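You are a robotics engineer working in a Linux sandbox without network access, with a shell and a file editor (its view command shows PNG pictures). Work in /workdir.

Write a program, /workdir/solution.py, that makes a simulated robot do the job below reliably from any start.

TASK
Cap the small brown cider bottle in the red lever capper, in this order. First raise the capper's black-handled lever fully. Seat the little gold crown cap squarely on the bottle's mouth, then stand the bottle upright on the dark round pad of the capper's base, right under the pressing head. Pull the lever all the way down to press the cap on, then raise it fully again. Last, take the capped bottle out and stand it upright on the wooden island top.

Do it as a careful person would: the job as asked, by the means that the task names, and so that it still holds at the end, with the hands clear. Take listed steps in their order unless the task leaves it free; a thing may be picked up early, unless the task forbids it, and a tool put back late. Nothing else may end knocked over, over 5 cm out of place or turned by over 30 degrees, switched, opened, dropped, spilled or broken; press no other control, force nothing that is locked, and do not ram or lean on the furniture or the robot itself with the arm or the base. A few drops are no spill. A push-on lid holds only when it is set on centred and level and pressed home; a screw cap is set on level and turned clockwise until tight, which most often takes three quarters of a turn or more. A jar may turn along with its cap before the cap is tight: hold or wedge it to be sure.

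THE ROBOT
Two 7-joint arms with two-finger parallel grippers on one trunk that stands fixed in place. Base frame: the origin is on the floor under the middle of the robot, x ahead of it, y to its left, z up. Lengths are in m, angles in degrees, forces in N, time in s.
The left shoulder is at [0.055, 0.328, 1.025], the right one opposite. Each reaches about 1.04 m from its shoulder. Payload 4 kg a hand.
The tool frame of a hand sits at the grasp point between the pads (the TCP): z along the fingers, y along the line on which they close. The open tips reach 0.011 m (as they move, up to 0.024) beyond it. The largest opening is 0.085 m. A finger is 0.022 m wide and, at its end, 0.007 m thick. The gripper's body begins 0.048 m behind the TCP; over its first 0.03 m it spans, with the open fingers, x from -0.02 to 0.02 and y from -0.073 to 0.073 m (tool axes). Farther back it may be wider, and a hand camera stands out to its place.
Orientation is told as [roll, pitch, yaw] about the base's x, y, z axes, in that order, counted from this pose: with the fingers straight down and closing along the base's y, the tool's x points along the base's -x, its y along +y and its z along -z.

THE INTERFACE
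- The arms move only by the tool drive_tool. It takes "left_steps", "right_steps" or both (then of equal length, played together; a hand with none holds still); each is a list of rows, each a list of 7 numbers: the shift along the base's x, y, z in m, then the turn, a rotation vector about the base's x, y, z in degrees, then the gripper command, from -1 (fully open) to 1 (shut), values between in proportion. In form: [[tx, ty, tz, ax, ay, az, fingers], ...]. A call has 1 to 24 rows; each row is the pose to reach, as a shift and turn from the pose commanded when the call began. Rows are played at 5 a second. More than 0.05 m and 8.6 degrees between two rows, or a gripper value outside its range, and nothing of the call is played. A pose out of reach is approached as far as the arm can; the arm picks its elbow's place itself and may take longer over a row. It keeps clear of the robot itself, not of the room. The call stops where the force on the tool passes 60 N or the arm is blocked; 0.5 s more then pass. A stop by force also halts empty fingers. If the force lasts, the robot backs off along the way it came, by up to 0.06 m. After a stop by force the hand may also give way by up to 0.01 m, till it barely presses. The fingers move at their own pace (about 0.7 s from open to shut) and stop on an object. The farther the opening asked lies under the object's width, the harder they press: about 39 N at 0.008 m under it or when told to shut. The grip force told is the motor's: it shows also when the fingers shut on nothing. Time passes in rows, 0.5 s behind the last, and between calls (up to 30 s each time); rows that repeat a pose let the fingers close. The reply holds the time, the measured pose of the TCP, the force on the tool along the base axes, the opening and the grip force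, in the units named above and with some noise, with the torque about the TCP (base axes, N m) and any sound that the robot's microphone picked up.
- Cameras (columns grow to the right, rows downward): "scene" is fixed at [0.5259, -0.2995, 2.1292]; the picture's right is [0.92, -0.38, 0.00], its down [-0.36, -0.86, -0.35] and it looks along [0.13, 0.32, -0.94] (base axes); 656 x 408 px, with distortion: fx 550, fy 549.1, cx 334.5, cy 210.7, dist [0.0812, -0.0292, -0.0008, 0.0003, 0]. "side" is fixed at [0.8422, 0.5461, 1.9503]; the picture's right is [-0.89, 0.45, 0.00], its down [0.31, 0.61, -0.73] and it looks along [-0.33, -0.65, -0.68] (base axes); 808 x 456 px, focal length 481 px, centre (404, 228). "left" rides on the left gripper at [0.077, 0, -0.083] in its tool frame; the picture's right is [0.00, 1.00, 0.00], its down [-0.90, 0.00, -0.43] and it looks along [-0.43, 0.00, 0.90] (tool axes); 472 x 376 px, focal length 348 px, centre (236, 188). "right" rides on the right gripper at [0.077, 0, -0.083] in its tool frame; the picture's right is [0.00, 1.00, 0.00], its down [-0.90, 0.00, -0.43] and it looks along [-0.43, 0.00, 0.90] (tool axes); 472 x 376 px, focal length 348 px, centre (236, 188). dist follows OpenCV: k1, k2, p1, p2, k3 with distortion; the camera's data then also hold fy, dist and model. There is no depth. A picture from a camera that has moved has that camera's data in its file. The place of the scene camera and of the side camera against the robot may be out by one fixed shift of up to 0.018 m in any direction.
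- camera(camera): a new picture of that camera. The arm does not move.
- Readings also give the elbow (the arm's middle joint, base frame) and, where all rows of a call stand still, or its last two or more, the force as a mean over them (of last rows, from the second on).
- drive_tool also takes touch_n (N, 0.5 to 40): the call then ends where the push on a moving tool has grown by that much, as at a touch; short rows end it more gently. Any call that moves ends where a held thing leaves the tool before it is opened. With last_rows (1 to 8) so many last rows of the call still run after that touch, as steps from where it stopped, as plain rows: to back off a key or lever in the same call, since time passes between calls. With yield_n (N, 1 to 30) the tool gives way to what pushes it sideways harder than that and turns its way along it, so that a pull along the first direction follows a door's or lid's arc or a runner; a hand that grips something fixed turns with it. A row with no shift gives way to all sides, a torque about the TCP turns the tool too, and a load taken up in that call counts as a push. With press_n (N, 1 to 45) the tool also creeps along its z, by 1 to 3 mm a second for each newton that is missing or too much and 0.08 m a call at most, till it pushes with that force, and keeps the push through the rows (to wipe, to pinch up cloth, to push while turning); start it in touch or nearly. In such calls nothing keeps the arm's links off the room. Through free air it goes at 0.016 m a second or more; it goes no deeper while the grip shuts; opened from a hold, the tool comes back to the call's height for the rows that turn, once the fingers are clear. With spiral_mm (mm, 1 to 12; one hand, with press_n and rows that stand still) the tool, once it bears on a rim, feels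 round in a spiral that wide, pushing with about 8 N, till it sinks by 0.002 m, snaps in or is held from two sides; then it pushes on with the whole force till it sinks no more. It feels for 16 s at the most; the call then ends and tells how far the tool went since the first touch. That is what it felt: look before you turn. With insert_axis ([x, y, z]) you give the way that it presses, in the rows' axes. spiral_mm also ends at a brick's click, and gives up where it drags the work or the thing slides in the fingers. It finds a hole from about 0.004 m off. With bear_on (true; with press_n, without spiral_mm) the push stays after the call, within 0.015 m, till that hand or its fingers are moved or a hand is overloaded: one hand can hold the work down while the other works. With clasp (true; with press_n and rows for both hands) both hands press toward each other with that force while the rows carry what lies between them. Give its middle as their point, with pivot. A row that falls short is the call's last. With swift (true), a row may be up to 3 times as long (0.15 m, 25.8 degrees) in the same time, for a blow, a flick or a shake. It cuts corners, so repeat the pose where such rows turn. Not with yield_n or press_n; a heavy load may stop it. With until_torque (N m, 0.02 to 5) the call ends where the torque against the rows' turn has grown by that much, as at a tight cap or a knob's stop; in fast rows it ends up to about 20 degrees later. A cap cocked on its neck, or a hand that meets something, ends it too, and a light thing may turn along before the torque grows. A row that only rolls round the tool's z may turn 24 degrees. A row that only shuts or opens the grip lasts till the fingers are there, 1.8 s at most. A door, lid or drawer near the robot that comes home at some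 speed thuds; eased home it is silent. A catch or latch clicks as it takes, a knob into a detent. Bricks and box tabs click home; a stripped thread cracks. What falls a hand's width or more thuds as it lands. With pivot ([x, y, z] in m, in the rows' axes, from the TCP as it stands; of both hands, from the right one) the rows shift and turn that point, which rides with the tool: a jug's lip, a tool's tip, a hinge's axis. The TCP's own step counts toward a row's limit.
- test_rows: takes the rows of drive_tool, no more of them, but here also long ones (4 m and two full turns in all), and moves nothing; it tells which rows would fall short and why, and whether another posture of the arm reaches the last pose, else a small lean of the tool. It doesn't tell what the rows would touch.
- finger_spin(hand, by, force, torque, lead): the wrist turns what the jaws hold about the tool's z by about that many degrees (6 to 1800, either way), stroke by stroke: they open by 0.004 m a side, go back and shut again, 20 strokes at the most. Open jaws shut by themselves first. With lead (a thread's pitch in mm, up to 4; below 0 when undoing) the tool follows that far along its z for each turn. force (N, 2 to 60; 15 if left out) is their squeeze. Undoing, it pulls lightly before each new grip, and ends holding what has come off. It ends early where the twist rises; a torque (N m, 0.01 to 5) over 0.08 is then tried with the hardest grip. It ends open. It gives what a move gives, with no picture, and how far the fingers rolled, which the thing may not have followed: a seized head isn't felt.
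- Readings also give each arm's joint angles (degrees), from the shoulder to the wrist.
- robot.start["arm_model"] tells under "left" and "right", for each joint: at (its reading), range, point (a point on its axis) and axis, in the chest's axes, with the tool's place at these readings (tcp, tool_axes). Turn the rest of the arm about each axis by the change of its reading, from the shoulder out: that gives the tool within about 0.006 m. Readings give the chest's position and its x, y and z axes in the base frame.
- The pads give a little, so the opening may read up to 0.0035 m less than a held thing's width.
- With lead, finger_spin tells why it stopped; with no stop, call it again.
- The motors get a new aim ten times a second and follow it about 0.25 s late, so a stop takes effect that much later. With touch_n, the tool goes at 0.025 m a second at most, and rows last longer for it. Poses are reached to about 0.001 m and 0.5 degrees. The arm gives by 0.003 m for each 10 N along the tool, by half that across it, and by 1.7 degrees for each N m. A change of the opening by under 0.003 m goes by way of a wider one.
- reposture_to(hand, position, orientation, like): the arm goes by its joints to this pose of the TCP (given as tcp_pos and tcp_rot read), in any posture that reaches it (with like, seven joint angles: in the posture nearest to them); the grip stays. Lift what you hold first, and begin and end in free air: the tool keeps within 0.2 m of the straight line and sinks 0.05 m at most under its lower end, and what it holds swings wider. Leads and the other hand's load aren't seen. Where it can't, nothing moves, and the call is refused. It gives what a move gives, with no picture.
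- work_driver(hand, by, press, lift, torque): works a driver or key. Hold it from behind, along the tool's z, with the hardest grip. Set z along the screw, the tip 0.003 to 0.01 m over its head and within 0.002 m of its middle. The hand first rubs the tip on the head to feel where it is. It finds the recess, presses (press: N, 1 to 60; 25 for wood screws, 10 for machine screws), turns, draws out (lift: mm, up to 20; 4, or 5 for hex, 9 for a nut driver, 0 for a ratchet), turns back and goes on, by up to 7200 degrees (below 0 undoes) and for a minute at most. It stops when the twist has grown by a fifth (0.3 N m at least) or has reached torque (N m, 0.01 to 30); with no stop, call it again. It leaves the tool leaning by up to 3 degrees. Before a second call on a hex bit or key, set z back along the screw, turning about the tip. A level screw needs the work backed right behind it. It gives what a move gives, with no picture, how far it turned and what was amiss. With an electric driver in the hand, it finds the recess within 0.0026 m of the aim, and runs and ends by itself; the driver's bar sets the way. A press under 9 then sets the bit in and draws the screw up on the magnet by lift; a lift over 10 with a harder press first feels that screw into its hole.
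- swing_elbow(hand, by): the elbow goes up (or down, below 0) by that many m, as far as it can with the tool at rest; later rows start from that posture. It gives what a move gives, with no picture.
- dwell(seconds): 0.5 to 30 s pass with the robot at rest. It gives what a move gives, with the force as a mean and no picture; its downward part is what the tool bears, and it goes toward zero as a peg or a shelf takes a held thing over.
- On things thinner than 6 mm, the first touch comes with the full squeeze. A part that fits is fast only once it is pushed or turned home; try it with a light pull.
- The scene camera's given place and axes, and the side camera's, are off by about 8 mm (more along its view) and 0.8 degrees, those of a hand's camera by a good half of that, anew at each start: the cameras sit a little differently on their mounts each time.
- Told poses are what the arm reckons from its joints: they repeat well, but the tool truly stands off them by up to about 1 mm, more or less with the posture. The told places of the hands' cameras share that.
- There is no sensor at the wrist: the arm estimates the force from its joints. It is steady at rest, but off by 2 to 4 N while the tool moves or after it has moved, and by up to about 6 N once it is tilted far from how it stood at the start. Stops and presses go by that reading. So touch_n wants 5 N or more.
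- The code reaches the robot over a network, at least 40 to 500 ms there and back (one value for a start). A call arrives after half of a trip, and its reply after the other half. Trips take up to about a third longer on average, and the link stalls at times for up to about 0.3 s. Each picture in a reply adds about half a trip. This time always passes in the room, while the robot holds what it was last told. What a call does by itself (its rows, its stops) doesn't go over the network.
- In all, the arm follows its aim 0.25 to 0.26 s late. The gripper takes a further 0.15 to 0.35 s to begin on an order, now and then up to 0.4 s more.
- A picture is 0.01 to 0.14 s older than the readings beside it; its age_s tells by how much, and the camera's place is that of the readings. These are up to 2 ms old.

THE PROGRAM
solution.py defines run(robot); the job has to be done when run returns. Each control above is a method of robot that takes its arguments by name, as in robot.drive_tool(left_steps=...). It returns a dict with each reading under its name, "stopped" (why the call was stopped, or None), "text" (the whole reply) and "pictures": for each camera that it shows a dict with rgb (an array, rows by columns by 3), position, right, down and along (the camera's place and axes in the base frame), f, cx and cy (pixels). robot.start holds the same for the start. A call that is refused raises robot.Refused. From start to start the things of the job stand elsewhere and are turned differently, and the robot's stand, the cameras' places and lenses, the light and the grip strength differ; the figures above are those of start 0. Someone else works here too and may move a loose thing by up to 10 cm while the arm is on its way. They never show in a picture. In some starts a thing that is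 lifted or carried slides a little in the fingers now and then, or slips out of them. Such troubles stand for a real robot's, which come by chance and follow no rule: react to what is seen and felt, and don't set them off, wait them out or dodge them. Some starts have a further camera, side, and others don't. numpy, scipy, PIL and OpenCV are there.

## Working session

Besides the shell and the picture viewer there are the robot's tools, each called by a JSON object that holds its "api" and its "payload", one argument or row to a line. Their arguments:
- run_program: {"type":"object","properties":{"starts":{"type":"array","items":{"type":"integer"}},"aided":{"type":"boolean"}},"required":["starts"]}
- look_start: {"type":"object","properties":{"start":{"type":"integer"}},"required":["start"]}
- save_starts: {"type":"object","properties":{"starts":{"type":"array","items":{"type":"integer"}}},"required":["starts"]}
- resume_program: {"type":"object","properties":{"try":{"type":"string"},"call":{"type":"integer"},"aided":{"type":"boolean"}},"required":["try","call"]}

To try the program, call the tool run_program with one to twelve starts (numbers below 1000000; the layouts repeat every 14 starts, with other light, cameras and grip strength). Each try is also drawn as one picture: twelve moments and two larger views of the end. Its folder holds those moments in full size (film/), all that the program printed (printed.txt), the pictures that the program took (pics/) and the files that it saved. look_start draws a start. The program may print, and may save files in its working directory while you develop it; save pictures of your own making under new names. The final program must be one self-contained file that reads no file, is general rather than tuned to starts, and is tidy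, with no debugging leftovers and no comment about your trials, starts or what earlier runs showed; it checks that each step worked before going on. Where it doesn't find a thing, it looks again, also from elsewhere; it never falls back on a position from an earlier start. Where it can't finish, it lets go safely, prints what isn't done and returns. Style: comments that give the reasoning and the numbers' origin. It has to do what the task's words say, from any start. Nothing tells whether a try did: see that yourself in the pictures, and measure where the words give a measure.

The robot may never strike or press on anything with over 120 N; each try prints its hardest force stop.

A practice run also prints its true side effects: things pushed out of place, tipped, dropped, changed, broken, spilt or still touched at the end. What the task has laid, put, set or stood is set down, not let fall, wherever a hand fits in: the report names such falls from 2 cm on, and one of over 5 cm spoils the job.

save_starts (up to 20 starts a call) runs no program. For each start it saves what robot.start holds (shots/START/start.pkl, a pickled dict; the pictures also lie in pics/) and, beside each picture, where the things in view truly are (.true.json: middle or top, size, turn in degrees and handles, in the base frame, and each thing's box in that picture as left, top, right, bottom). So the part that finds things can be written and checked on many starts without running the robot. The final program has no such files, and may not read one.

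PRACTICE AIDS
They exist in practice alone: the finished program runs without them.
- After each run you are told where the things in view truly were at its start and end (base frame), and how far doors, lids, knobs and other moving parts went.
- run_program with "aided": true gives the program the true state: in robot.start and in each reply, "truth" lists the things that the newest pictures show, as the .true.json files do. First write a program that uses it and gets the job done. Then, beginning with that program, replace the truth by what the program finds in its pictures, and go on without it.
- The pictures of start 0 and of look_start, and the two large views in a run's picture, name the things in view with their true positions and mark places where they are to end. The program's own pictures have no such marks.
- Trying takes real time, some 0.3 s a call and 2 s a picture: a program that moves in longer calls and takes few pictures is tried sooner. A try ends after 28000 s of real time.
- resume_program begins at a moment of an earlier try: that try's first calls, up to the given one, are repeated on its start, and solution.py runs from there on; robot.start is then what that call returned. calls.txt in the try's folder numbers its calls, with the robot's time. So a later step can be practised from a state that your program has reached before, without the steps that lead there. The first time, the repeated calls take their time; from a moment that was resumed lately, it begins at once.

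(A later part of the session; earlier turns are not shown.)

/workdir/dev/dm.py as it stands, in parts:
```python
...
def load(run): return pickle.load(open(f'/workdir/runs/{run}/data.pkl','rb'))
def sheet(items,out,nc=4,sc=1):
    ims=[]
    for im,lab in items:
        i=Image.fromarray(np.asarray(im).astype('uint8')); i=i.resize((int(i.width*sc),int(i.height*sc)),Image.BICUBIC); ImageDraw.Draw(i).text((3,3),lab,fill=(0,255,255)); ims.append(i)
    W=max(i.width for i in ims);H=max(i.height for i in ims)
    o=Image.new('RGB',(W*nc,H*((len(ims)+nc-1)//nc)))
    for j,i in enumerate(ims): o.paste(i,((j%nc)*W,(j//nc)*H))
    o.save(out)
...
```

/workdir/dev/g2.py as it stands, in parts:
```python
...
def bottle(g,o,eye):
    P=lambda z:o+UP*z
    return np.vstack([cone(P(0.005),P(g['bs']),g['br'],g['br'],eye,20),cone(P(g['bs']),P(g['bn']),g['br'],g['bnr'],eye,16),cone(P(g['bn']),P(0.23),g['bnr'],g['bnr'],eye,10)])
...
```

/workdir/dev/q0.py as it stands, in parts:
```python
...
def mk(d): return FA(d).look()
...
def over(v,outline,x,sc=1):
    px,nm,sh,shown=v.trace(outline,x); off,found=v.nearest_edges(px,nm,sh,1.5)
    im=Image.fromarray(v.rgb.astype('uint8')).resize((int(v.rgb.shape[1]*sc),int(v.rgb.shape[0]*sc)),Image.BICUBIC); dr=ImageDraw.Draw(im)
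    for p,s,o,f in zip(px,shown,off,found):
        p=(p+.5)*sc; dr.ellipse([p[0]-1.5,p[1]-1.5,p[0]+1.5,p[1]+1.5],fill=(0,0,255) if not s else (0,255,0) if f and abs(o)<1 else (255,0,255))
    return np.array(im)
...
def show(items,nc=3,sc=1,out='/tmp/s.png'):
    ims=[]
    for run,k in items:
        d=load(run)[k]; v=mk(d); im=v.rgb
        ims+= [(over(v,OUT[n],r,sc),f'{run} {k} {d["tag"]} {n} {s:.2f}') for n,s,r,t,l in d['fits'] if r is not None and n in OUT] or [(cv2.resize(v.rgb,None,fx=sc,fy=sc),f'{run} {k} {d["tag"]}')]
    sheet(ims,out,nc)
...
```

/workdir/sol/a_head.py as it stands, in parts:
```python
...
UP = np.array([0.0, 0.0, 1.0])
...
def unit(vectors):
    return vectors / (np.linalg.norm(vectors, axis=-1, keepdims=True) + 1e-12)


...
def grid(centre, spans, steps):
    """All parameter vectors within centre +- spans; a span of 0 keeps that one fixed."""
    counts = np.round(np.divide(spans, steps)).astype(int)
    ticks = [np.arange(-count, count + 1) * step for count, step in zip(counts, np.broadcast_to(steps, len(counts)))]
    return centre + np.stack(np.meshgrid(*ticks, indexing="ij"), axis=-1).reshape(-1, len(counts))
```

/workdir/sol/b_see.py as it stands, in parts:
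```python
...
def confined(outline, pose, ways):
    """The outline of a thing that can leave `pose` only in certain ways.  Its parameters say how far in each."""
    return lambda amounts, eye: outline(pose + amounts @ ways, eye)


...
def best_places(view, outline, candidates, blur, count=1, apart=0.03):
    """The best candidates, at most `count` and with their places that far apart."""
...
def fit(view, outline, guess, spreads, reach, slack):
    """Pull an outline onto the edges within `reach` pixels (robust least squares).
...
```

```bash
cd /workdir; cat sol/e_job.py
```

```text
# ---------------------------------------------------------------- the job

def lookout(x, y, z, azimuth, dip):
    return np.array([x, y, z]), tool_axes(azimuth, dip)


# Places to look from and to wait at.  All lie before the island and higher than
# a bottle on it, so the straight ways between them are free.
LEFT_WIDE, LEFT_REST = lookout(0.42, 0.17, 1.30, -18, 42), lookout(0.47, 0.45, 1.38, -40, 35)
LEFT_SLANTED = [LEFT_REST, LEFT_WIDE, lookout(0.44, 0.08, 1.32, 10, 35), lookout(0.44, 0.05, 1.32, -35, 35)]
LEFT_STEEP = [lookout(0.50, 0.02, 1.21, -20, 55), lookout(0.50, 0.30, 1.21, 0, 55),
              lookout(0.47, -0.16, 1.21, -35, 52), lookout(0.50, 0.12, 1.24, -15, 40)]
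RIGHT_LOW, RIGHT_HIGH = lookout(0.46, -0.27, 1.31, 18, 25), lookout(0.52, -0.27, 1.42, 14, -20)
RIGHT_LEVEL, RIGHT_REST = lookout(0.49, -0.25, 1.35, 28, 2), lookout(0.52, -0.42, 1.36, -10, -15)
# Postures with the elbow up and the wrist untwisted; all later poses can be reached from them.
LEFT_POSTURE, RIGHT_POSTURE = [20, -20, 0, 94, 0, 54, 0], [12, -24, 5, 104, -7, 43, 10]

CAGE = 0.029                  # 3 mm of play on each side of the handle, so that the arm and the hinge don't fight
CAP_OPENING = 0.040           # 4 mm of play on each side of the cap
CAP_SQUEEZE = 0.022           # 8 mm under the cap's width gives the full grip
RAISED = LEVER_HIGHEST - 1.5  # the lever's angle is seen to about 0.5 degrees
MOST_SETBACKS, MOST_STEPS = 10, 45


def expect(found, otherwise):
    if found is None:
        raise Setback(otherwise)
    return found


class Job:
    def __init__(self, robot):
        self.left, self.right = Arm(robot, "left"), Arm(robot, "right")
        self.capper = self.edge = self.bottle = None
        self.home = None         # where the bottle first stood
        self.cap = None          # where the loose cap was last seen
        self.cap_grip = None     # the azimuth and dip with which it was picked up, and where it lay
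        self.surveyed = False    # whether the places of the capper and the bottle can be trusted
        self.lever_seen = False  # whether capper[4] is the lever's angle now
        self.bottle_at = None    # "pad" or "table", once a close look has shown it
        self.capped = self.pressed = False
        self.setbacks = self.pad_tries = 0

    # ---- what to do next

    def next_step(self):
        """The first step whose result is not seen to hold.  So a lost cap leads back to seating it."""
        if not self.surveyed:
            return self.survey
        if not self.lever_is_raised():
            return self.raise_lever
        if not self.capped:
            return self.seat_cap if plate_gap(self.capper, self.bottle) > 0 else self.bottle_to_table
        if not self.pressed:
            return self.press if self.bottle_at == "pad" else self.bottle_to_pad
        return None if self.bottle_at == "table" else self.bottle_to_table

    def work(self):
        for _ in range(MOST_STEPS):
            step = self.next_step()
            if step is None:
                return
            try:
                step()
            except Setback as setback:
                self.setbacks += 1
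                if self.setbacks > MOST_SETBACKS:
                    raise
                print(f"Looking again: {setback}.")
                self.surveyed, self.bottle_at = False, None
                self.rest()
                self.left.follow([LEFT_WIDE])
                self.right.follow([RIGHT_LOW])
        raise Trouble("the steps keep coming undone")

    def left_undone(self):
        steps = (("raising the lever", self.lever_is_raised()), ("seating the cap", self.capped),
                 ("pressing the cap on", self.pressed),
                 ("standing the capped bottle on the island", self.pressed and self.bottle_at == "table"))
        return [name for name, done in steps if not done]

    def variation(self):
        """After a setback the hands come some degrees from the side, so that the cameras get other views."""
        return (0, 8, -8)[self.setbacks % 3]

    def clear_height(self):
        """At this height of the TCP, a hand passes 5 cm over the bottle."""
        return self.capper[2] + BOTTLE_HEIGHT + 0.08

    def park_left(self):
        """From there its camera overlooks the work, the better with open fingers."""
        if self.left.load is None:
            self.left.opening = FULL_OPENING
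        self.left.follow([LEFT_REST])

    def rest(self):
        self.right.follow([RIGHT_REST])
        self.park_left()

    # ---- looking round

    def seek(self, name, finder, arm, lookouts):
        for pose in lookouts:
            arm.move(pose)
            found = finder(arm)
            if found is not None:
                return found
        raise Trouble(f"{name} can't be found")

    def survey(self):
        """An arm's elbow drifts with every move, so each survey also puts the arms in a known posture."""
        left, right = self.left, self.right
        right.reposture(RIGHT_LOW, RIGHT_POSTURE)
        left.reposture(LEFT_WIDE, LEFT_POSTURE)
        if not left.calibrated:
            self.seek("the left hand's fingers", Arm.calibrate, left, LEFT_SLANTED[1:])
        if not right.calibrated:
            self.seek("the right hand's fingers", Arm.calibrate, right, [RIGHT_LOW, RIGHT_LEVEL, RIGHT_HIGH])
            right.move(RIGHT_LOW)
        # The two arms' reckonings differ by up to 5 mm, so the hand that works at the capper measures it if it can.
        capper = self.locate_capper(right)
        self.capper = self.seek("the capper", self.locate_capper, left, LEFT_SLANTED) if capper is None else capper
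        if self.edge is None:
            self.edge = self.seek("the island's edge", lambda arm: find_front_edge(arm.look(), self.capper[2]),
                                  left, LEFT_SLANTED[1:])
        self.bottle = self.seek("a standing bottle", lambda arm: find_bottle(arm.look(), self.capper),
                                left, LEFT_SLANTED)
        self.home = self.bottle if self.home is None else self.home
        self.park_left()
        self.surveyed = True

    def locate_capper(self, arm):
        view = arm.look()
        if self.bottle is None:
            return find_capper(view)
        view.hide_bottle(self.bottle if self.right.load is None else self.right.load_pose())
        found = check_capper(view, self.capper)
        found = find_capper(view, self.capper[2]) if found is None else found
        return None if found is None else np.r_[found[:4], self.capper[4]]

    def watch_capper(self):
        """From its rest the left camera is good to 7 mm, enough to tell whether someone has moved the capper."""
        found = self.locate_capper(self.left)
        if found is not None and level_distance(found, self.capper) > 0.012:
            raise Setback("the capper has been moved")

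    # ---- the lever

    def lever_is_raised(self):
        return self.lever_seen and self.capper[4] >= RAISED

    def note_lever(self, lever):
        self.capper[4], self.lever_seen = lever[4], True

    def raise_lever(self):
        if not self.lever_seen:
            self.note_lever(self.seek("the lever", lambda arm: find_lever(arm.look(), self.capper),
                                      self.right, [RIGHT_LOW, RIGHT_LEVEL, RIGHT_HIGH]))
        if self.lever_is_raised():
            return
        self.right.move(RIGHT_HIGH)
        if self.room_at_lever(self.bottle) < 0 < plate_gap(self.capper, self.bottle):
            self.carry_bottle(self.free_spot(lambda spot: self.room_at_lever(spot) > 0.01))
        else:
            self.work_lever(press=False)

    def room_at_lever(self, bottle):
        way = [lever_grip(self.capper, self.capper[4] + rise, back) for rise, back in ((0, 0.11), (0, 0), (25, 0))]
        return room([RIGHT_HIGH] + way, FULL_OPENING, bottle_balls(bottle))

    def press(self):
        self.work_lever(press=True)
        if not self.pressed:
            raise Setback("the pressing head did not meet the cap")

    def work_lever(self, press):
        """Take the handle, press the cap on if asked, raise the lever, let go and see how high it stands."""
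        arm, before = self.right, 0.09 + self.variation() / 400
        self.lever_seen = False
        try:
            arm.move(lever_grip(self.capper, self.capper[4], before))
            self.watch_capper()
            lever = expect(find_lever(arm.look(), self.capper), "the lever is not where it was")
            if abs(lever[4] - self.capper[4]) > 3:
                raise Setback("the lever has turned")
            self.turn_lever(lever, press)
            self.note_lever(expect(find_lever(arm.look(), lever), "the raised lever can't be seen"))
        finally:
            if arm.aim[2] < self.clear_height() + 0.1:
                arm.follow([RIGHT_HIGH])

    def turn_lever(self, lever, press):
        arm = self.right
        try:
            arm.move(lever_grip(lever, lever[4]), step=0.02)
            seen = expect(find_lever(arm.look(), lever), "the lever is not between the fingers")
            if abs(seen[4] - lever[4]) > 2:
                raise Setback("the lever is not in the middle between the fingers")
            arm.grip(CAGE)
            if press:
                # The head meets the cap when the lever is about level.  Aiming on to the
                # lower stop leaves the arm 3 cm short, which is a push of about 25 N: as much
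                # as it gives without calling itself blocked.  The last rows hold that for 1 s.
                self.swing_lever(seen, 3, 4.5)
                self.swing_lever(seen, LEVER_LOWEST - 0.5, 1, rest=4)
                # On a bottle without a cap, the hand would have come down to -6 degrees.
                self.pressed = -4.5 < lever_angle_at(seen, arm.place) < 0.5
            # The play in the fingers costs 0.4 degrees.  Only a little more is aimed
            # for, because the capper stands loose and slides from 4 N on.
            if not (self.swing_lever(seen, LEVER_HIGHEST - 2, 4.5)
                    and self.swing_lever(seen, LEVER_HIGHEST + 0.7, 1, rest=2)):
                raise Setback("the lever did not come up")
        finally:
            arm.grip(FULL_OPENING)
            arm.shift(-0.09 * arm.aim_axes[:, 2])

    def swing_lever(self, lever, goal, pace, rest=0):
        """`pace` is in degrees a row; `rest` rows stay at the goal."""
        start = lever_angle_at(lever, self.right.aim)
        angles = np.linspace(start, goal, 1 + int(np.ceil(abs(goal - start) / pace)))[1:]
        return self.right.follow([lever_grip(lever, angle) for angle in [*angles] + [goal] * rest])

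    # ---- the cap

    def seat_cap(self):
        self.pressed, self.bottle_at = False, None
        self.right.move(RIGHT_REST)
        if self.left.load is None:
            self.take_cap()
        if self.left.load is not None:
            self.put_cap()
        self.park_left()

    def seek_cap(self):
        def on_the_ground(arm):
            view = arm.look()
            view.hide_bottle(self.bottle)
            return find_cap(view, self.capper, self.edge)

        return self.seek("the cap", on_the_ground, self.left, LEFT_STEEP)

    def easy_azimuth(self, place):
        """The left hand points a little less far to the side than its arm."""
        return 0.7 * azimuth_of(place[:3] - self.left.shoulder) + self.variation()

    def reaches_mouth(self, bottle, dip):
        mouth = bottle[:3] + BOTTLE_HEIGHT * UP
        return self.left.reaches(cap_way(mouth, self.easy_azimuth(bottle), dip, self.clear_height()))

    def plan_cap_grip(self, cap, bottle):
        """The azimuth and dip that leave room and are nearest to the arm's easiest, or None."""
        obstacles = [capper_balls(self.capper)]
        if cap[2] < self.capper[2] + PAD_HEIGHT / 2:
            obstacles.append(plate_balls(self.capper))
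        if cap[2] < self.capper[2] + BOTTLE_HEIGHT / 2:
            obstacles.append(bottle_balls(bottle))
        options = [(aside, dip) for aside in range(-75, 76, 15) for dip in (55, 45, 65)]
        for aside, dip in sorted(options, key=lambda option: abs(option[0]) + 2 * abs(option[1] - 55)):
            azimuth = self.easy_azimuth(cap) + aside
            way = cap_way(cap, azimuth, dip, self.clear_height())
            if (self.left.reaches(way) and self.reaches_mouth(bottle, dip)
                    and room(way, CAP_OPENING, np.vstack(obstacles)) > 0):
                return azimuth, dip
        return None

    def take_cap(self):
        arm = self.left
        cap = self.seek_cap() if self.cap is None else self.cap
        plan = self.plan_cap_grip(cap, self.bottle)
        self.cap = None
        if plan is None:
            self.carry_bottle(self.free_spot(lambda spot: self.plan_cap_grip(cap, spot) is not None))
            return
        on_bottle = cap[2] > self.capper[2] + BOTTLE_HEIGHT / 2
        way = cap_way(cap, *plan, self.clear_height())
        arm.opening = CAP_OPENING
        arm.move(way[0])
        try:
            for stop in (1, 2):
                arm.move(way[stop])
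                cap = expect(check_cap(arm.look(), cap), "the cap is not where it was")
                way = cap_way(cap, *plan, self.clear_height())
            grip, axes = way[-1]
            arm.move((grip + 0.01 * UP, axes))
            if on_bottle:
                arm.move((grip + 0.002 * UP, axes), step=0.005)
            else:
                # The table is felt for; the tips then need 1 mm for their swing forward as they close.
                arm.touch_down(grip[2], 0.005)
                arm.shift(0.001 * UP)
            seen = expect(check_cap(arm.look(), cap, span=0.004), "the cap is not between the fingers")
            if level_distance(seen, cap) > 0.003:
                raise Setback("the cap is not in the middle between the fingers")
            arm.grip(CAP_SQUEEZE)
            arm.hold(upright(seen[:3]))
            self.cap_grip = (*plan, seen)
            arm.move((arm.aim + 0.02 * UP, axes), step=0.01)
            self.watch_cap()
        finally:
            self.forget_lost_cap()
            arm.follow(way[2::-1])

    def forget_lost_cap(self):
        """The cap is 29 to 32 mm wide, and the pads give a little."""
        if self.left.load is not None and not 0.026 < self.left.width < 0.034:
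            self.left.load = None
        if self.left.load is None and self.left.opening < CAP_OPENING:
            self.left.grip(CAP_OPENING)

    def watch_cap(self):
        """Measure the cap in the fingers, where it may have slid.  Returns the view of all else."""
        self.forget_lost_cap()
        expect(self.left.load, "the cap is not in the fingers")
        view, before = self.left.look(), self.left.load_pose()
        cap = expect(check_cap(view, before, span=0.008, play=0.002), "the cap can't be seen in the fingers")
        # Its lean is seen only to 4 degrees.
        self.left.hold(cap if lean_of(cap - before) > 6 else np.r_[cap[:3], before[3:]])
        view.hide_round(cap, [CAP_RIM, CAP_TOP])
        return view

    def put_cap(self):
        arm, dip = self.left, self.cap_grip[1]
        if not self.reaches_mouth(self.bottle, dip):
            self.carry_bottle(self.free_spot(lambda spot: self.reaches_mouth(spot, dip)))
            return
        azimuth = self.easy_azimuth(self.bottle)

        def over_mouth(rise, back=0.0):
            foot = self.bottle[:3] + (BOTTLE_HEIGHT + rise) * UP - back * heading(azimuth)
            return arm.pose_for_load(foot, tool_axes(azimuth, dip))

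        try:
            # The cap is held 35 mm short of the mouth, so that one picture shows both.
            for rise, step in ((0.055, 0.04), (0.015, 0.02)):
                arm.move(over_mouth(rise, 0.035), step=step)
                view = self.watch_cap()
                self.bottle = expect(check_mouth(view, self.bottle), "the bottle's mouth is not where it was")
            arm.move(over_mouth(0.009), step=0.02)
            self.watch_cap()
            arm.move(over_mouth(0.007))
            arm.touch_down(over_mouth(0)[0][2], 0.006)
            cap = upright(arm.load_pose()[:3])
            arm.grip(CAP_OPENING + 0.01)
            arm.load = None
            arm.move((arm.aim + 0.02 * UP, arm.aim_axes), step=0.01)
            cap = expect(check_cap(arm.look(), cap, play=0), "the cap did not stay on the mouth")
            self.judge_cap(cap, self.bottle)
        finally:
            self.forget_lost_cap()
            arm.follow([(at_height(arm.aim, self.clear_height()), arm.aim_axes)])

    def judge_cap(self, cap, bottle):
        """Note whether a cap that was looked for on the bottle sits squarely.  It is seen to 1.5 mm and 4 degrees."""
        self.capped = cap is not None and level_distance(cap, bottle) < 0.004 and lean_of(cap) < 7
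        self.cap = None if self.capped else cap

    def lay_cap_back(self):
        azimuth, dip, cap = self.cap_grip
        way = cap_way(cap, azimuth, dip, self.clear_height())
        if room(way, CAP_OPENING, bottle_balls(self.bottle)) > 0 and self.left.follow(way[:-1]):
            try:
                self.left.touch_down(way[-1][0][2], 0.005)
                self.left.grip(CAP_OPENING)
                self.left.load = None
            finally:
                self.left.follow(way[2::-1])

    # ---- the bottle

    def bottle_to_pad(self):
        self.carry_bottle(None)

    def bottle_to_table(self):
        clear = min(plate_gap(self.capper, self.bottle), edge_gap(self.edge, self.bottle) - 0.02) > BOTTLE_RADIUS
        self.carry_bottle(self.bottle[:3] if clear else self.free_spot())

    def free_spot(self, suits=lambda spot: True):
        """A bare spot well behind the front edge and off the plate, near where the bottle first stood."""
        inward, sideways = heading(self.edge[3]), heading(self.edge[3] + 90)
        on_edge = self.home[:3] - edge_gap(self.edge, self.home) * inward
        spots = [on_edge + depth * inward + aside * sideways
                 for depth in (0.08, 0.06) for aside in sorted(np.arange(-0.25, 0.26, 0.025), key=abs)]

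        def finder(arm):
            view = arm.look()
            return next((spot for spot in spots if plate_gap(self.capper, spot) > 0.06 and is_bare(view, spot)
                         and suits(spot) and self.bottle_azimuth(spot) is not None), None)

        self.park_left()
        return self.seek("a free spot for the bottle", finder, self.left, LEFT_SLANTED[:2])

    def at_pad(self, foot):
        return level_distance(foot, self.capper) < 0.02

    def bottle_azimuth(self, foot):
        """From where the right hand takes a bottle at that place, or None."""
        if self.at_pad(foot):
            return self.capper[3] - 10  # turned a little away from the column
        straight_out = azimuth_of(foot[:3] - self.right.shoulder) + self.variation()
        for aside in (0, 10, -10, 20, -20, 30, -30, 40):
            way = bottle_way(foot, straight_out + aside)
            if self.right.reaches(way) and room(way, FULL_OPENING, capper_balls(self.capper)) > 0.005:
                return straight_out + aside
        return None

    def is_centred(self):
        """The bottle's place on the pad is seen to 2 mm.  Each further try is judged 1 mm more leniently."""
        return level_distance(self.bottle, self.capper) < 0.002 + 0.001 * self.pad_tries

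    def carry_bottle(self, spot):
        """Bring the bottle to a spot on the table, or with None to the pad, and see how it and its cap stand there."""
        arm, to_pad = self.right, spot is None
        azimuth = self.bottle_azimuth(self.bottle)
        if azimuth is None:
            raise Trouble("the bottle is out of reach")
        self.bottle_at = None
        self.park_left()
        arm.move(bottle_way(self.bottle, azimuth)[0])
        self.inspect_bottle()
        if to_pad and not self.capped:
            return
        if to_pad or level_distance(spot, self.bottle) > 0.01:
            try:
                for stop in (1, 2):
                    arm.move(bottle_way(self.bottle, azimuth)[stop], step=0.03)
                    self.look_at_bottle()
                if not (to_pad and self.is_centred()):
                    self.take_bottle(azimuth)
                    self.put_bottle(self.capper[:3] + PAD_HEIGHT * UP if to_pad else spot)
            finally:
                self.leave_bottle()
            self.inspect_bottle()
        if not to_pad:
            self.bottle_at = "table"
        elif self.is_centred():
            self.bottle_at = "pad"

    def inspect_bottle(self):
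        """A look at the whole bottle.  For its place the closer looks are better, unless it has clearly moved."""
        view = self.right.look()
        bottle = expect(check_bottle(view, self.bottle), "the bottle does not stand where it should")
        self.judge_cap(check_cap(view, bottle + np.r_[BOTTLE_HEIGHT * UP, 0, 0]), bottle)
        if level_distance(bottle, self.bottle) > 0.005:
            self.bottle = bottle

    def look_at_bottle(self):
        """On the pad, the same picture also shows the pad's rim round the bottle's foot."""
        view = self.right.look()
        self.bottle = expect(check_bottle(view, self.bottle), "the bottle is not where it was")
        capper = check_pad_rim(view, self.capper) if self.at_pad(self.bottle) else None
        if capper is not None:
            self.capper = capper

    def take_bottle(self, azimuth):
        arm = self.right
        arm.move(bottle_way(self.bottle, azimuth)[-1], step=0.02)
        self.bottle = expect(check_bottle(arm.look(), self.bottle), "the bottle is not between the fingers")
        grip = bottle_way(self.bottle, azimuth)[-1]
        if np.linalg.norm(grip[0] - arm.place) > 0.002:
            arm.move(grip, step=0.005)
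        arm.grip(0.0)
        arm.hold(self.bottle)
        arm.load[0, 1] = 0.0  # the fingers have pushed it to their middle
        self.feel_bottle()

    def holds_bottle(self):
        """The bottle is 61 mm wide, and the pads give a little."""
        return self.right.load is not None and 0.055 < self.right.width < 0.066

    def feel_bottle(self):
        if not self.holds_bottle():
            raise Setback("the bottle is not in the fingers")

    def carrying_pose(self, foot, azimuth):
        """The bottle is carried low, with its foot 15 mm higher than the plate."""
        return self.right.pose_for_load(at_height(foot, self.capper[2] + PAD_HEIGHT + 0.015), tool_axes(azimuth, 8))

    def put_bottle(self, goal):
        """It goes slowly and upright, for the cap lies loose on it.  By the column, the way leads through the front."""
        arm, start = self.right, self.bottle[:3]
        azimuth, goal_azimuth = azimuth_of(arm.aim_axes[:, 2]), self.bottle_azimuth(goal)
        front = -0.05 * heading(self.capper[3] - 20)
        self.pad_tries += self.at_pad(goal)
        arm.move(self.carrying_pose(start, azimuth), step=0.005)
        self.straighten_bottle(start, azimuth)
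        if level_distance(goal, start) > 0.03:
            way = [self.carrying_pose(start + front, azimuth)] if self.at_pad(start) else []
            if self.at_pad(goal):
                arm.move(*way, self.carrying_pose(goal + front, goal_azimuth), step=0.015, swing=4)
                self.watch_capper()
                way = []
            arm.move(*way, self.carrying_pose(goal, goal_azimuth), step=0.015, swing=4)
        else:
            arm.move(self.carrying_pose(goal, goal_azimuth), step=0.005)
        self.straighten_bottle(goal, goal_azimuth)
        self.stand_bottle(goal[2], 0.014)
        arm.move(bottle_way(self.bottle, goal_azimuth)[2], step=0.02)
        self.look_at_bottle()

    def straighten_bottle(self, foot, azimuth):
        """A bottle let go aslant rocks and throws its cap off.  The left camera sees a tilt to about a degree."""
        arm = self.right
        for _ in range(3):
            self.feel_bottle()
            tilt = find_tilt(self.left.look(), arm.load_pose(), heading(azimuth))
            if tilt is None or lean_of(tilt) < 2:
                return
            arm.hold(arm.load_pose() + tilt)
            arm.move(self.carrying_pose(foot, azimuth), step=0.005, swing=1.5)

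    def stand_bottle(self, ground, doubt):
        """`doubt` allows for a bottle that has slid down in the fingers."""
        arm = self.right
        arm.touch_down(arm.place[2] + ground - arm.load_pose()[2], doubt)
        self.bottle = upright(at_height(arm.load_pose(), ground))
        arm.grip(FULL_OPENING)
        arm.load = None

    def stand_bottle_nearby(self):
        """Set it down at the first place on the way back where all its foot is borne."""
        arm = self.right
        feet = grounded(self.capper, np.linspace(arm.load_pose()[:3], self.bottle[:3], 50))
        firm = (np.abs(plate_gap(self.capper, feet)) > BOTTLE_RADIUS + 0.005) & (edge_gap(self.edge, feet) > 0.05)
        foot = feet[firm][0] if firm.any() else feet[-1]
        if level_distance(foot, feet[0]) > 0.001:
            arm.follow([self.carrying_pose(foot, azimuth_of(arm.aim_axes[:, 2]))], step=0.015, swing=4)
        self.stand_bottle(foot[2], 0.04)

    def leave_bottle(self):
        """Set the bottle down if it is still held, draw the fingers off backward, and rise."""
        arm = self.right
        if self.holds_bottle():
            self.stand_bottle_nearby()
        arm.load = None
        if arm.opening < FULL_OPENING:
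            arm.grip(FULL_OPENING)
        back = -heading(azimuth_of(arm.aim_axes[:, 2]))
        distance = min(0.07, 0.07 - (arm.aim - self.bottle[:3]) @ back)
        if distance > 0.005:
            arm.shift(distance * back, step=0.02)
        rise = self.bottle[2] + 0.34 - arm.aim[2]
        arm.shift(rise * (UP + 0.375 * back))


def run(robot):
    job = Job(robot)
    try:
        job.work()
    except (Setback, Trouble, robot.Refused) as reason:
        print(f"Stopped: {reason}.  Not done: {', '.join(job.left_undone())}.")
        if job.left.load is not None:
            job.lay_cap_back()
    job.rest()
```

```bash
cd /workdir; ls runs | tail -8; grep -n "" runs/016_start203/log.txt | sed -n '/take_bottle/,$p' | cut -c1-190 | awk 'NR>38 && NR<100'; cat dev/q0.py; cat dev/q1.py; cat dev/sm.py
```

```text
015_start208
015_start209
015_start210
015_start211
016_start201
016_start203
016_start205
016_start210
134:#98 t158 r turn_lever<work_lever            [ 0.859  -0.1457  1.4086] F [2.3, 0.9, -1.0] w 0.0296 J [44, 44, 47, 70, -34, -39, -2]
135:#99 t163 r swing_lever<turn_lever           [0.8599 0.1037 1.1735] F [-0.9, 2.4, -3.2] w 0.0299 J [54, 60, 59, 69, 10, -34, 24]
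136:#100 t167 r swing_lever<turn_lever           [0.8604 0.1024 1.1504] F [7.2, 5.0, 21.6] w 0.032 J [54, 61, 61, 69, 16, -34, 28]
137:#101 t173 r swing_lever<turn_lever           [ 0.8591 -0.1356  1.4083] F [1.9, 2.4, -0.6] w 0.0296 J [44, 44, 47, 69, -34, -39, -1]
138:#102 t176 r swing_lever<turn_lever           [ 0.8589 -0.1465  1.4084] F [0.5, 5.0, -2.3] w 0.0299 J [43, 43, 46, 70, -35, -39, -3]
139:#103 t178 r turn_lever<work_lever            [ 0.8585 -0.148   1.409 ] F [2.3, 0.9, -1.3] w 0.0852 J [43, 43, 46, 70, -34, -39, -3]
140:#104 t180 r turn_lever<work_lever            [ 0.7798 -0.1428  1.3671] F [2.6, 1.4, -0.7] w 0.0852 J [54, 38, 48, 90, -32, -52, -5]
141:#105 PIC 31 right work_lever<press TRUE b[862. -60. 880.] 0 c[ 862.  -59. 1120.] 0
142:      fit lever 0.95 [862.0, -61.3, 860.3] [-0.2, 89.9] ERR [0.0, -1.3, 0.3] -0.1
143:#106 t181 l park_left<free_spot              [0.47   0.4498 1.38  ] F [-1.5, -0.5, 1.2] w 0.0852 J [-22, 9, 41, 60, -66, 110, 76]
144:#107 t182 l free_spot<bottle_to_table        [0.4701 0.4498 1.38  ] F [-1.3, -0.6, 1.2] w 0.0852 J [-22, 9, 41, 60, -66, 110, 76]
145:#108 PIC 32 left finder<free_spot TRUE b[862. -60. 880.] 0 c[ 862.  -59. 1120.] 0
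146:#109 t184 l park_left<carry_bottle           [0.4701 0.4498 1.38  ] F [-1.6, -0.8, 1.5] w 0.0852 J [-22, 9, 41, 60, -66, 110, 76]
147:#110 t186 r carry_bottle<bottle_to_table     [ 0.7058 -0.0325  1.22  ] F [2.2, 0.3, -1.5] w 0.0852 J [72, 34, 44, 86, -99, -36, 66]
148:#111 PIC 33 right inspect_bottle<carry_bottle TRUE b[862. -60. 880.] 0 c[ 862.  -59. 1120.] 0
149:      fit bottle 0.96 [860.8, -60.7, 880.3] [0.0, 0.0] ERR [-1.2, -0.7, 0.3]
150:      fit cap 0.94 [862.4, -59.7, 1119.4] [-0.3, -0.9] ERR [0.4, -0.7, -0.6]
151:#112 t189 r carry_bottle<bottle_to_table     [ 0.7502 -0.0402  1.0852] F [1.5, 0.4, -0.6] w 0.0852 J [68, 49, 47, 90, -82, -30, 35]
152:#113 PIC 34 right look_at_bottle<carry_bottle TRUE b[862. -60. 880.] 0 c[ 862.  -59. 1120.] 0
153:      fit bottle 1.00 [863.1, -60.9, 880.3] [0.0, 0.0] ERR [1.1, -0.9, 0.3]
154:      fit pad_rim 0.89 [862.8, -60.8, 860.3] [-0.2, 89.9] ERR [0.8, -0.8, 0.3]
155:#114 t191 r carry_bottle<bottle_to_table     [ 0.794  -0.0479  0.9798] F [1.9, 0.1, -1.0] w 0.0852 J [61, 62, 43, 86, -73, -32, 18]
156:#115 PIC 35 right look_at_bottle<carry_bottle TRUE b[862. -60. 880.] 0 c[ 862.  -59. 1120.] 0
157:      fit bottle 1.00 [863.4, -60.3, 880.3] [0.0, 0.0] ERR [1.4, -0.3, 0.3]
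158:      fit pad_rim 0.92 [862.0, -59.9, 860.3] [-0.2, 89.9] ERR [-0.0, 0.1, 0.3]
159:#116 t193 r take_bottle<carry_bottle         [ 0.8594 -0.0594  0.9797] F [1.6, 0.0, -0.7] w 0.0852 J [54, 66, 43, 74, -77, -27, 25]
160:#117 PIC 36 right take_bottle<carry_bottle TRUE b[862. -60. 880.] 0 c[ 862.  -59. 1120.] 0
161:      fit bottle 0.97 [862.9, -60.1, 880.3] [0.0, 0.0] ERR [0.9, -0.1, 0.3]
162:#118 t196 r take_bottle<carry_bottle         [ 0.8591 -0.0596  0.9802] F [1.6, -0.3, -0.6] w 0.0609 J [54, 66, 43, 74, -77, -27, 25]
163:#119 t197 r put_bottle<carry_bottle          [ 0.8589 -0.0593  0.994 ] F [2.7, 0.4, -7.4] w 0.0609 J [54, 65, 44, 74, -79, -26, 27]
164:#120 PIC 37 left straighten_bottle<put_bottle TRUE b[862. -60. 891.] 0 c[ 861.  -58. 1131.] 0
165:      fit bottle 0.70 [865.9, -63.6, 891.8] [-0.4, 0.1] ERR [-0.5, 0, 0]
166:#121 t204 r put_bottle<carry_bottle          [0.6717 0.2213 0.994 ] F [1.2, 0.7, 0.1] w 0.0604 J [57, 52, 20, 92, -6, -43, -12]
167:#122 t206 r put_bottle<carry_bottle          [0.6507 0.2616 0.9956] F [2.5, 0.6, -1.5] w 0.0597 J [55, 53, 17, 90, 3, -43, -15] heard=thud
168:#123 PIC 38 left straighten_bottle<put_bottle TRUE b[666. 277. 876.] 9 c[627. 239. 860.] 0
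169:      fit bottle 0.89 [667.2, 274.1, 873.5] [-6.7, -6.4] ERR [-9.5, 0, 0]
170:#124 t209 r straighten_bottle<put_bottle     [0.6505 0.2619 0.9977] F [0.9, 0.7, -0.1] w 0.0597 J [53, 48, 14, 86, 9, -27, -17]
171:#125 PIC 39 left straighten_bottle<put_bottle TRUE b[651. 264. 876.] 0 c[627. 239. 860.] 0
172:      fit bottle 0.80 [651.4, 262.3, 877.1] [0.1, 0.1] ERR [0.1, 0, 0]
173:#126 t212 r stand_bottle<put_bottle          [0.651  0.2627 0.9871] F [1.4, 1.6, 5.0] w 0.0597 J [53, 50, 14, 86, 8, -29, -17]
174:#127 t213 r stand_bottle<put_bottle          [0.65   0.2613 0.9868] F [1.1, 1.7, -0.1] w 0.0597 J [53, 49, 14, 86, 8, -28, -17]
175:#128 t215 r stand_bottle<put_bottle          [0.6503 0.2614 0.9864] F [0.9, 0.8, 0.4] w 0.0852 J [53, 49, 14, 86, 8, -28, -17]
176:#129 t217 r put_bottle<carry_bottle          [0.6026 0.2149 0.961 ] F [1.0, 2.3, -0.8] w 0.0852 J [56, 52, 17, 104, 1, -57, -14]
177:#130 PIC 40 right look_at_bottle<put_bottle TRUE b[644. 254. 864.] 8 c[626. 238. 860.] 2
178:      fit bottle 0.76 [652.5, 264.4, 860.3] [0.0, 0.0] ERR [8.5, 10.4, -3.7]
179:#131 t220 r leave_bottle<carry_bottle        [0.538  0.1522 1.1998] F [0.9, 2.5, 0.8] w 0.0852 J [60, 16, 18, 110, 7, -28, -11]
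180:#132 PIC 41 right inspect_bottle<carry_bottle TRUE b[644. 254. 864.] 8 c[626. 238. 860.] 2
181:      fit bottle 0.95 [657.6, 269.3, 860.3] [0.0, 0.0] ERR [13.6, 15.3, -3.7]
182:      fit cap 0.48 REJECTED [660.5, 272.5, 1100.6] [5.2, 5.4] ERR [34.5, 34.5, 240.6]
183:#133 t224 r seat_cap                         [ 0.5193 -0.4198  1.3601] F [2.1, 2.1, -2.2] w 0.0852 J [51, -25, 42, 135, -21, -49, 36]
184:#134 t228 l seek_cap<take_cap                [0.5004 0.0206 1.21  ] F [-0.5, -0.3, -0.5] w 0.0852 J [21, 9, -27, 78, 21, 63, -30]
185:#135 PIC 42 left on_the_ground<seek_cap TRUE b[644. 254. 864.] 8 c[626. 238. 860.] 2
186:      fit cap 0.68 REJECTED [626.0, 239.6, 860.3] [0.0, 0.0] ERR [-0.0, 1.6, 0.3]
187:#136 t232 l seek_cap<take_cap                [0.5007 0.2994 1.21  ] F [-1.1, 0.5, 0.6] w 0.0852 J [-1, -6, -6, 93, 2, 59, -6]
188:#137 PIC 43 left on_the_ground<seek_cap TRUE b[644. 254. 864.] 8 c[626. 238. 860.] 2
189:      fit cap 0.60 REJECTED [625.4, 237.0, 860.3] [0.0, 0.0] ERR [-0.6, -1.0, 0.3]
190:#138 t237 l seek_cap<take_cap                [ 0.471  -0.1594  1.2101] F [-1.1, -0.4, 0.3] w 0.0852 J [37, 23, -32, 63, 32, 64, -34]
191:#139 PIC 44 left on_the_ground<seek_cap TRUE b[644. 254. 864.] 8 c[626. 238. 860.] 2
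192:      fit cap 0.63 REJECTED [643.8, -605.9, 860.3] [0.0, 0.0] ERR [17.8, -843.9, 0.3]
193:#140 t241 l seek_cap<take_cap                [0.5005 0.1187 1.2396] F [-1.1, 0.4, 1.2] w 0.0852 J [14, -8, -18, 98, 17, 42, -25]
194:#141 PIC 45 left on_the_ground<seek_cap TRUE b[644. 254. 864.] 8 c[626. 238. 860.] 2
"""Offline harness on data.pkl of the complete program."""
import sys,pickle,glob,os,numpy as np,cv2
from PIL import Image, ImageDraw
sys.path.insert(0,'/workdir/dev')
from dm import load,sheet
exec(''.join(open('/workdir/sol/'+f).read() for f in ('a_head.py','b_see.py','c_find.py','d_arm.py','e_job.py')))
class FA(Arm):
    def __init__(s,d): s.place,s.axes,s.eye,s.eye_axes,s.width,s.d=d['place'],d['axes'],d['eye'],d['eye_axes'],d['width'],d
    def picture(s): return s.d['pic']
def mk(d): return FA(d).look()
def tru(d,n):
    T=d['truth']
    if n=='capper':
        l=T['bottle capper lever']; y=T.get('bottle capper',{'yaw':180})['yaw']%360-180
        return np.r_[np.array(l['pivot'])+0.085*heading(y+90.)-0.3*UP,y,2-l['now']]
    t=T['crown cap' if n=='cap' else 'small cider bottle']; c=np.array(t['centre'])
    if n=='cap': return np.r_[c-0.003*UP,0,0]
    return np.r_[c-0.12*UP,0,0]
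def over(v,outline,x,sc=1):
    px,nm,sh,shown=v.trace(outline,x); off,found=v.nearest_edges(px,nm,sh,1.5)
    im=Image.fromarray(v.rgb.astype('uint8')).resize((int(v.rgb.shape[1]*sc),int(v.rgb.shape[0]*sc)),Image.BICUBIC); dr=ImageDraw.Draw(im)
    for p,s,o,f in zip(px,shown,off,found):
        p=(p+.5)*sc; dr.ellipse([p[0]-1.5,p[1]-1.5,p[0]+1.5,p[1]+1.5],fill=(0,0,255) if not s else (0,255,0) if f and abs(o)<1 else (255,0,255))
    return np.array(im)
OUT=dict(pad_rim=pad_rim_outline,plate=plate_outline,lever=lever_outline,bottle=bottle_outline,mouth=mouth_outline,cap=cap_outline,front_edge=front_edge_outline)
def show(items,nc=3,sc=1,out='/tmp/s.png'):
    ims=[]
    for run,k in items:
        d=load(run)[k]; v=mk(d); im=v.rgb
        ims+= [(over(v,OUT[n],r,sc),f'{run} {k} {d["tag"]} {n} {s:.2f}') for n,s,r,t,l in d['fits'] if r is not None and n in OUT] or [(cv2.resize(v.rgb,None,fx=sc,fy=sc),f'{run} {k} {d["tag"]}')]
    sheet(ims,out,nc)
if __name__=='__main__':
    show([(sys.argv[1],int(k)) for k in sys.argv[2:]])
from q0 import *
for run in sorted(os.path.basename(p) for a in sys.argv[1:] for p in glob.glob(f'/workdir/runs/{a}*')):
    D=load(run); out=[]; prev=None
    for k,d in enumerate(D):
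        for key,name,cam in (('watch_bottle','small cider bottle','right'),('watch_cap<','crown cap','left')):
            if d['tag'].startswith(key):
                t=d['truth'][name]; rel=(np.array(t['centre'])-d['place'])@d['axes']*1e3
                out.append(f"{k}:{name[:1]}{rel.round().astype(int).tolist()}t{t['tilt']:.0f}".replace(' ',''))
    print(run[4:],*out)
"""Summary of logs: python dev/sm.py 015"""
import sys,glob,re,ast,collections,numpy as np
S=collections.defaultdict(list)
for f in sorted(sum((glob.glob(f'/workdir/runs/{p}*/log.txt') for p in sys.argv[1:]),[])):
    run=f.split('/')[-2]; tag=''
    for l in open(f):
        m=re.match(r'#(\d+) PIC (\d+) (\w+) (\S*)',l)
        if m: tag=m[4].replace('<lambda>','L'); pic=m[2]; continue
        if 'STOP' in l: print(run,l.strip())
        if 'sound' in l or 'heard' in l: print(run,l[:45],l[l.rindex(']')+1:].strip()[:100])
        m=re.match(r'\s+fit (\w+) ([\d.]+)( REJECTED)?(.*)',l)
        if m:
            e=re.search(r'ERR (\[.*?\])',l); e=np.array(ast.literal_eval(e[1])) if e else np.zeros(3)
            if m[3]: print(run,'pic',pic,tag,l.strip()[:120])
            else: S[tag,m[1]].append((float(m[2]),np.hypot(*e[:2]),run[4:],pic))
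for k,v in S.items():
    s=np.array([x[0] for x in v]); e=np.array([x[1] for x in v])
    print(f'{k[0]:34s}{k[1]:11s} n{len(v):3d} sup min {s.min():.2f} ({v[s.argmin()][2]}:{v[s.argmin()][3]}) med {np.median(s):.2f}  err med {np.median(e):.1f} max {e.max():.1f} ({v[e.argmax()][2]}:{v[e.argmax()][3]})')
```

```bash
cd /workdir; python - <<'E'
import sys; sys.path.insert(0,'dev')
from q0 import *
for run in ('015_start203','015_start205','015_start200'):
    D=load(run); print(run,[(k,d['tag'][:14]) for k,d in enumerate(D) if 'bottle' in d['tag'][:14] and d['width']<0.07 and d['cam']=='right'])
D=load('015_start203'); ks=[k for k,d in enumerate(D) if d['tag'].startswith('watch_bottle') and d['cam']=='right']
D2=load('015_start205'); ks2=[k for k,d in enumerate(D2) if d['tag'].startswith('watch_bottle') and d['cam']=='right']
show([('016_start203',36)]+[('015_start203',k) for k in ks[:2]]+[('015_start205',k) for k in ks2[:3]])
E
```

```text
015_start203 [(21, 'watch_bottle<p'), (23, 'watch_bottle<p'), (34, 'watch_bottle<p'), (35, 'watch_bottle<p')]
015_start205 [(21, 'watch_bottle<p'), (23, 'watch_bottle<p'), (34, 'watch_bottle<p'), (35, 'watch_bottle<p')]
015_start200 [(21, 'watch_bottle<p'), (23, 'watch_bottle<p'), (38, 'watch_bottle<p'), (39, 'watch_bottle<p')]
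```

View /tmp/s.png

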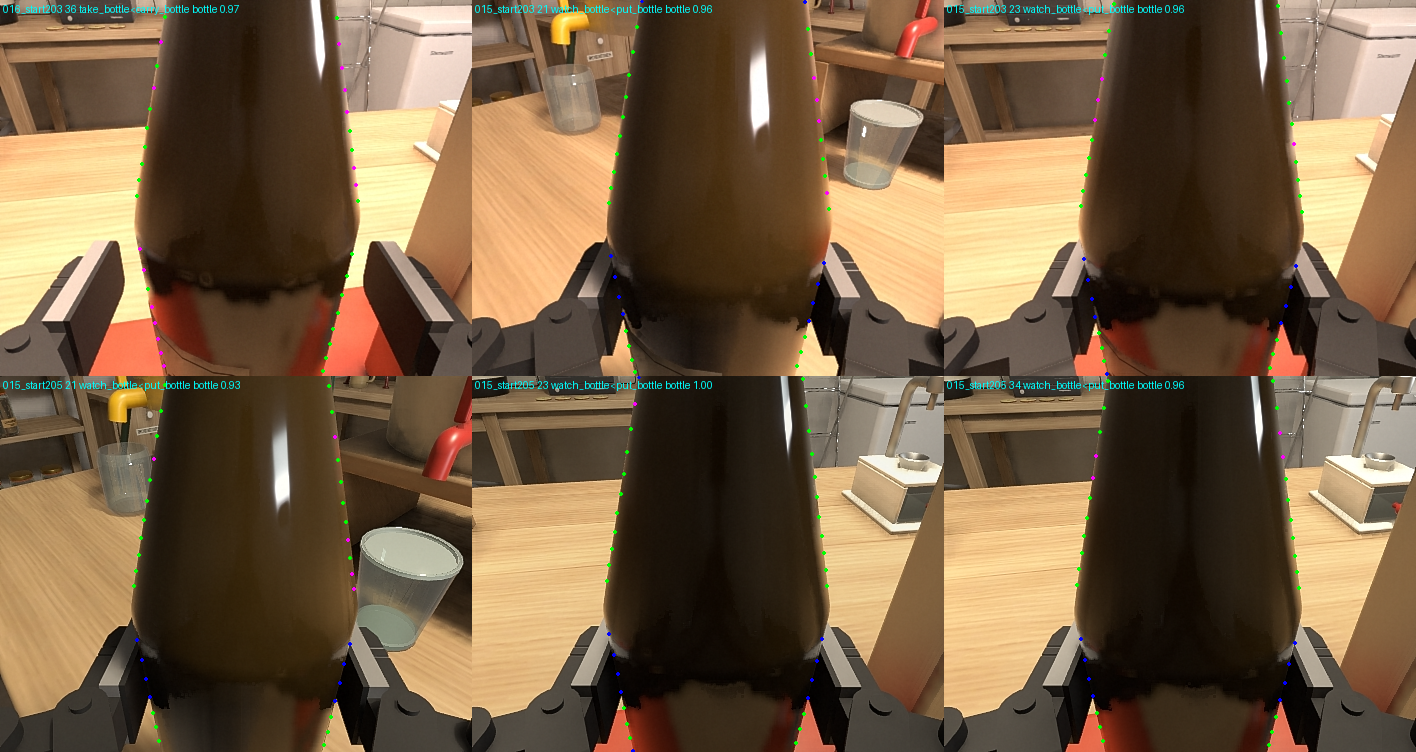

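```bash
cd /workdir; cat > dev/q8.py <<'E'
from q0 import *
rng=np.random.default_rng(0)
def truepose(d):
    T=d['truth']; c=np.array(T['small cider bottle']['centre']); t=T['small cider bottle']['tilt']
    ax=unit(np.array(T['small cider bottle mouth']['top'])-c) if t else UP
    return np.r_[c-0.12*ax,ax[:2]/ax[2]]
def slide(view,bottle,fwd,sp):
    ways=np.array([np.r_[bottle[3:],1,0,0],np.r_[fwd,0,0],np.r_[np.cross(UP,fwd),0,0]])
    outline=confined(bottle_outline,bottle,ways)
    g=best_places(view,outline,grid(np.array([-0.02,0,0]),[0.03,0,0],0.001),1.5)
    fits=[fit(view,outline,x,sp,10,0.0006) for x in [np.zeros(3)]+g]
    return max(fits,key=lambda p:p[1])
R={}
for run in sorted(os.path.basename(p) for p in glob.glob('/workdir/runs/015*')):
    for k,d in enumerate(load(run)):
        if d['tag'].startswith('watch_bottle') and d['cam']=='right' and d['width']>0.05:
            v=mk(d); t=truepose(d); fwd=unit(d['axes'][:,2]*[1,1,0])
            for up in (0,0.012,0.025):
                g=t+np.r_[rng.normal(0,0.001)*fwd+rng.normal(0,0.0005)*np.cross(UP,fwd)+up*UP,0,0]
                for sp in ([0.01,0,0],[0.01,0,0.001],[0.01,0.001,0.001],[0.01,0.0003,0.001]):
                    r,s=slide(v,g,fwd,sp); R.setdefault((up,str(sp)),[]).append(((r[0]+up)*1e3,s))
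for k,v in R.items():
    v=np.array(v); print(k,'err mean %.1f sd %.1f min %.1f max %.1f'%(v[:,0].mean(),v[:,0].std(),v[:,0].min(),v[:,0].max()),'sup min %.2f med %.2f'%(v[:,1].min(),np.median(v[:,1])),len(v))
E
cd dev; time python q8.py
```

```text
(0, '[0.01, 0, 0]') err mean -1.7 sd 5.3 min -14.1 max 7.9 sup min 0.40 med 0.76 44
(0, '[0.01, 0, 0.001]') err mean -0.8 sd 3.9 min -22.4 max 4.5 sup min 0.43 med 0.92 44
(0, '[0.01, 0.001, 0.001]') err mean -1.4 sd 4.1 min -17.8 max 2.3 sup min 0.43 med 0.95 44
(0, '[0.01, 0.0003, 0.001]') err mean -1.0 sd 3.7 min -20.5 max 3.7 sup min 0.40 med 0.93 44
(0.012, '[0.01, 0, 0]') err mean -0.5 sd 5.3 min -12.9 max 11.5 sup min 0.40 med 0.66 44
(0.012, '[0.01, 0, 0.001]') err mean -0.8 sd 2.8 min -11.6 max 8.2 sup min 0.54 med 0.88 44
(0.012, '[0.01, 0.001, 0.001]') err mean -1.4 sd 3.8 min -14.9 max 6.1 sup min 0.54 med 0.92 44
(0.012, '[0.01, 0.0003, 0.001]') err mean -0.6 sd 2.7 min -11.9 max 9.0 sup min 0.45 med 0.89 44
(0.025, '[0.01, 0, 0]') err mean -1.8 sd 5.0 min -15.3 max 10.2 sup min 0.36 med 0.73 44
(0.025, '[0.01, 0, 0.001]') err mean -1.3 sd 4.5 min -22.2 max 7.9 sup min 0.39 med 0.89 44
(0.025, '[0.01, 0.001, 0.001]') err mean -1.9 sd 5.0 min -23.7 max 4.6 sup min 0.36 med 0.93 44
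(0.025, '[0.01, 0.0003, 0.001]') err mean -1.1 sd 3.9 min -20.4 max 5.3 sup min 0.40 med 0.90 44
real	0m21.275s
user	0m19.433s
sys	0m1.964s
```

```bash
cd /workdir; cat > dev/q8.py <<'E'
from q0 import *
rng=np.random.default_rng(0)
def truepose(d):
    T=d['truth']; c=np.array(T['small cider bottle']['centre']); t=T['small cider bottle']['tilt']
    ax=unit(np.array(T['small cider bottle mouth']['top'])-c) if t else UP
    return np.r_[c-0.12*ax,ax[:2]/ax[2]]
def slide(view,bottle,fwd,sp,mode):
    side=np.cross(UP,fwd)
    ways=np.array([np.r_[bottle[3:],1,0,0],np.r_[fwd,0,0],np.r_[side,0,0],np.r_[-0.1*side,side[:2]]])
    outline=confined(bottle_outline,bottle,ways)
    if mode==0: g=[np.zeros(4)]+best_places(view,outline,grid(np.array([-0.02,0,0,0]),[0.03,0,0.002,0],[0.001,1,0.0005,1]),1.5)
    else: g=[np.array([s,0,0,0]) for s in np.arange(0,-0.045,-0.008)]
    fits=[fit(view,outline,x,sp,10,0.0004) for x in g]
    return max(fits,key=lambda p:p[1]),outline
if __name__=='__main__':
  R={}; bad=[]
  for run in sorted(os.path.basename(p) for p in glob.glob('/workdir/runs/015*')):
    for k,d in enumerate(load(run)):
        if d['tag'].startswith('watch_bottle') and d['cam']=='right' and d['width']>0.05:
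            v=mk(d); t=truepose(d); fwd=unit(d['axes'][:,2]*[1,1,0])
            for up in (0,0.02):
                g=t+np.r_[rng.normal(0,0.001)*fwd+rng.normal(0,0.0005)*np.cross(UP,fwd)+up*UP,0,0]
                for mode in (0,1):
                  for sp in ([0.01,0.001,0.001,0],[0.01,0.001,0.001,0.01],[0.01,0.0003,0.001,0.01]):
                    (r,s),o=slide(v,g,fwd,sp,mode); R.setdefault((up,mode,str(sp)),[]).append(((r[0]+up)*1e3,s))
                    if abs(r[0]+up)>0.006 and mode==1 and sp[3] and sp[1]==0.001: print(run,k,up,(r*1e3).round(1),round(s,2)); bad.append((over(v,o,r),f'{run} {k}'))
  for k,v in R.items():
    v=np.array(v); print(k,'err mean %.1f sd %.1f min %.1f max %.1f'%(v[:,0].mean(),v[:,0].std(),v[:,0].min(),v[:,0].max()),'sup min %.2f med %.2f'%(v[:,1].min(),np.median(v[:,1])),len(v))
  if bad: sheet(bad[:6],'/tmp/s.png',3)
E
cd dev; time python q8.py
```

```text
015_start201 47 0.02 [-28.8  -2.1  -2.   -1. ] 0.54
015_start204 23 0 [-6.  -5.   1.9  1. ] 0.89
015_start209 21 0 [ -6.9  -0.9   2.7 -19.2] 0.8
(0, 0, '[0.01, 0.001, 0.001, 0]') err mean -0.9 sd 2.7 min -16.3 max 1.1 sup min 0.45 med 0.86 44
(0, 0, '[0.01, 0.001, 0.001, 0.01]') err mean -0.8 sd 2.4 min -13.6 max 1.2 sup min 0.58 med 0.89 44
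(0, 0, '[0.01, 0.0003, 0.001, 0.01]') err mean -0.7 sd 2.6 min -15.0 max 1.2 sup min 0.58 med 0.88 44
(0, 1, '[0.01, 0.001, 0.001, 0]') err mean -0.9 sd 2.7 min -16.3 max 1.0 sup min 0.45 med 0.87 44
(0, 1, '[0.01, 0.001, 0.001, 0.01]') err mean -0.8 sd 1.9 min -6.9 max 1.2 sup min 0.49 med 0.89 44
(0, 1, '[0.01, 0.0003, 0.001, 0.01]') err mean -0.8 sd 1.7 min -6.9 max 1.2 sup min 0.54 med 0.88 44
(0.02, 0, '[0.01, 0.001, 0.001, 0]') err mean -0.6 sd 1.3 min -5.0 max 1.1 sup min 0.54 med 0.85 44
(0.02, 0, '[0.01, 0.001, 0.001, 0.01]') err mean -0.5 sd 1.2 min -4.1 max 1.2 sup min 0.55 med 0.89 44
(0.02, 0, '[0.01, 0.0003, 0.001, 0.01]') err mean -0.6 sd 1.5 min -6.1 max 1.4 sup min 0.49 med 0.87 44
(0.02, 1, '[0.01, 0.001, 0.001, 0]') err mean -0.8 sd 2.2 min -8.7 max 5.7 sup min 0.49 med 0.89 44
(0.02, 1, '[0.01, 0.001, 0.001, 0.01]') err mean -0.9 sd 1.9 min -8.8 max 1.1 sup min 0.54 med 0.89 44
(0.02, 1, '[0.01, 0.0003, 0.001, 0.01]') err mean -0.7 sd 1.5 min -6.1 max 1.2 sup min 0.54 med 0.89 44
real	0m25.018s
user	0m24.724s
sys	0m0.456s
```

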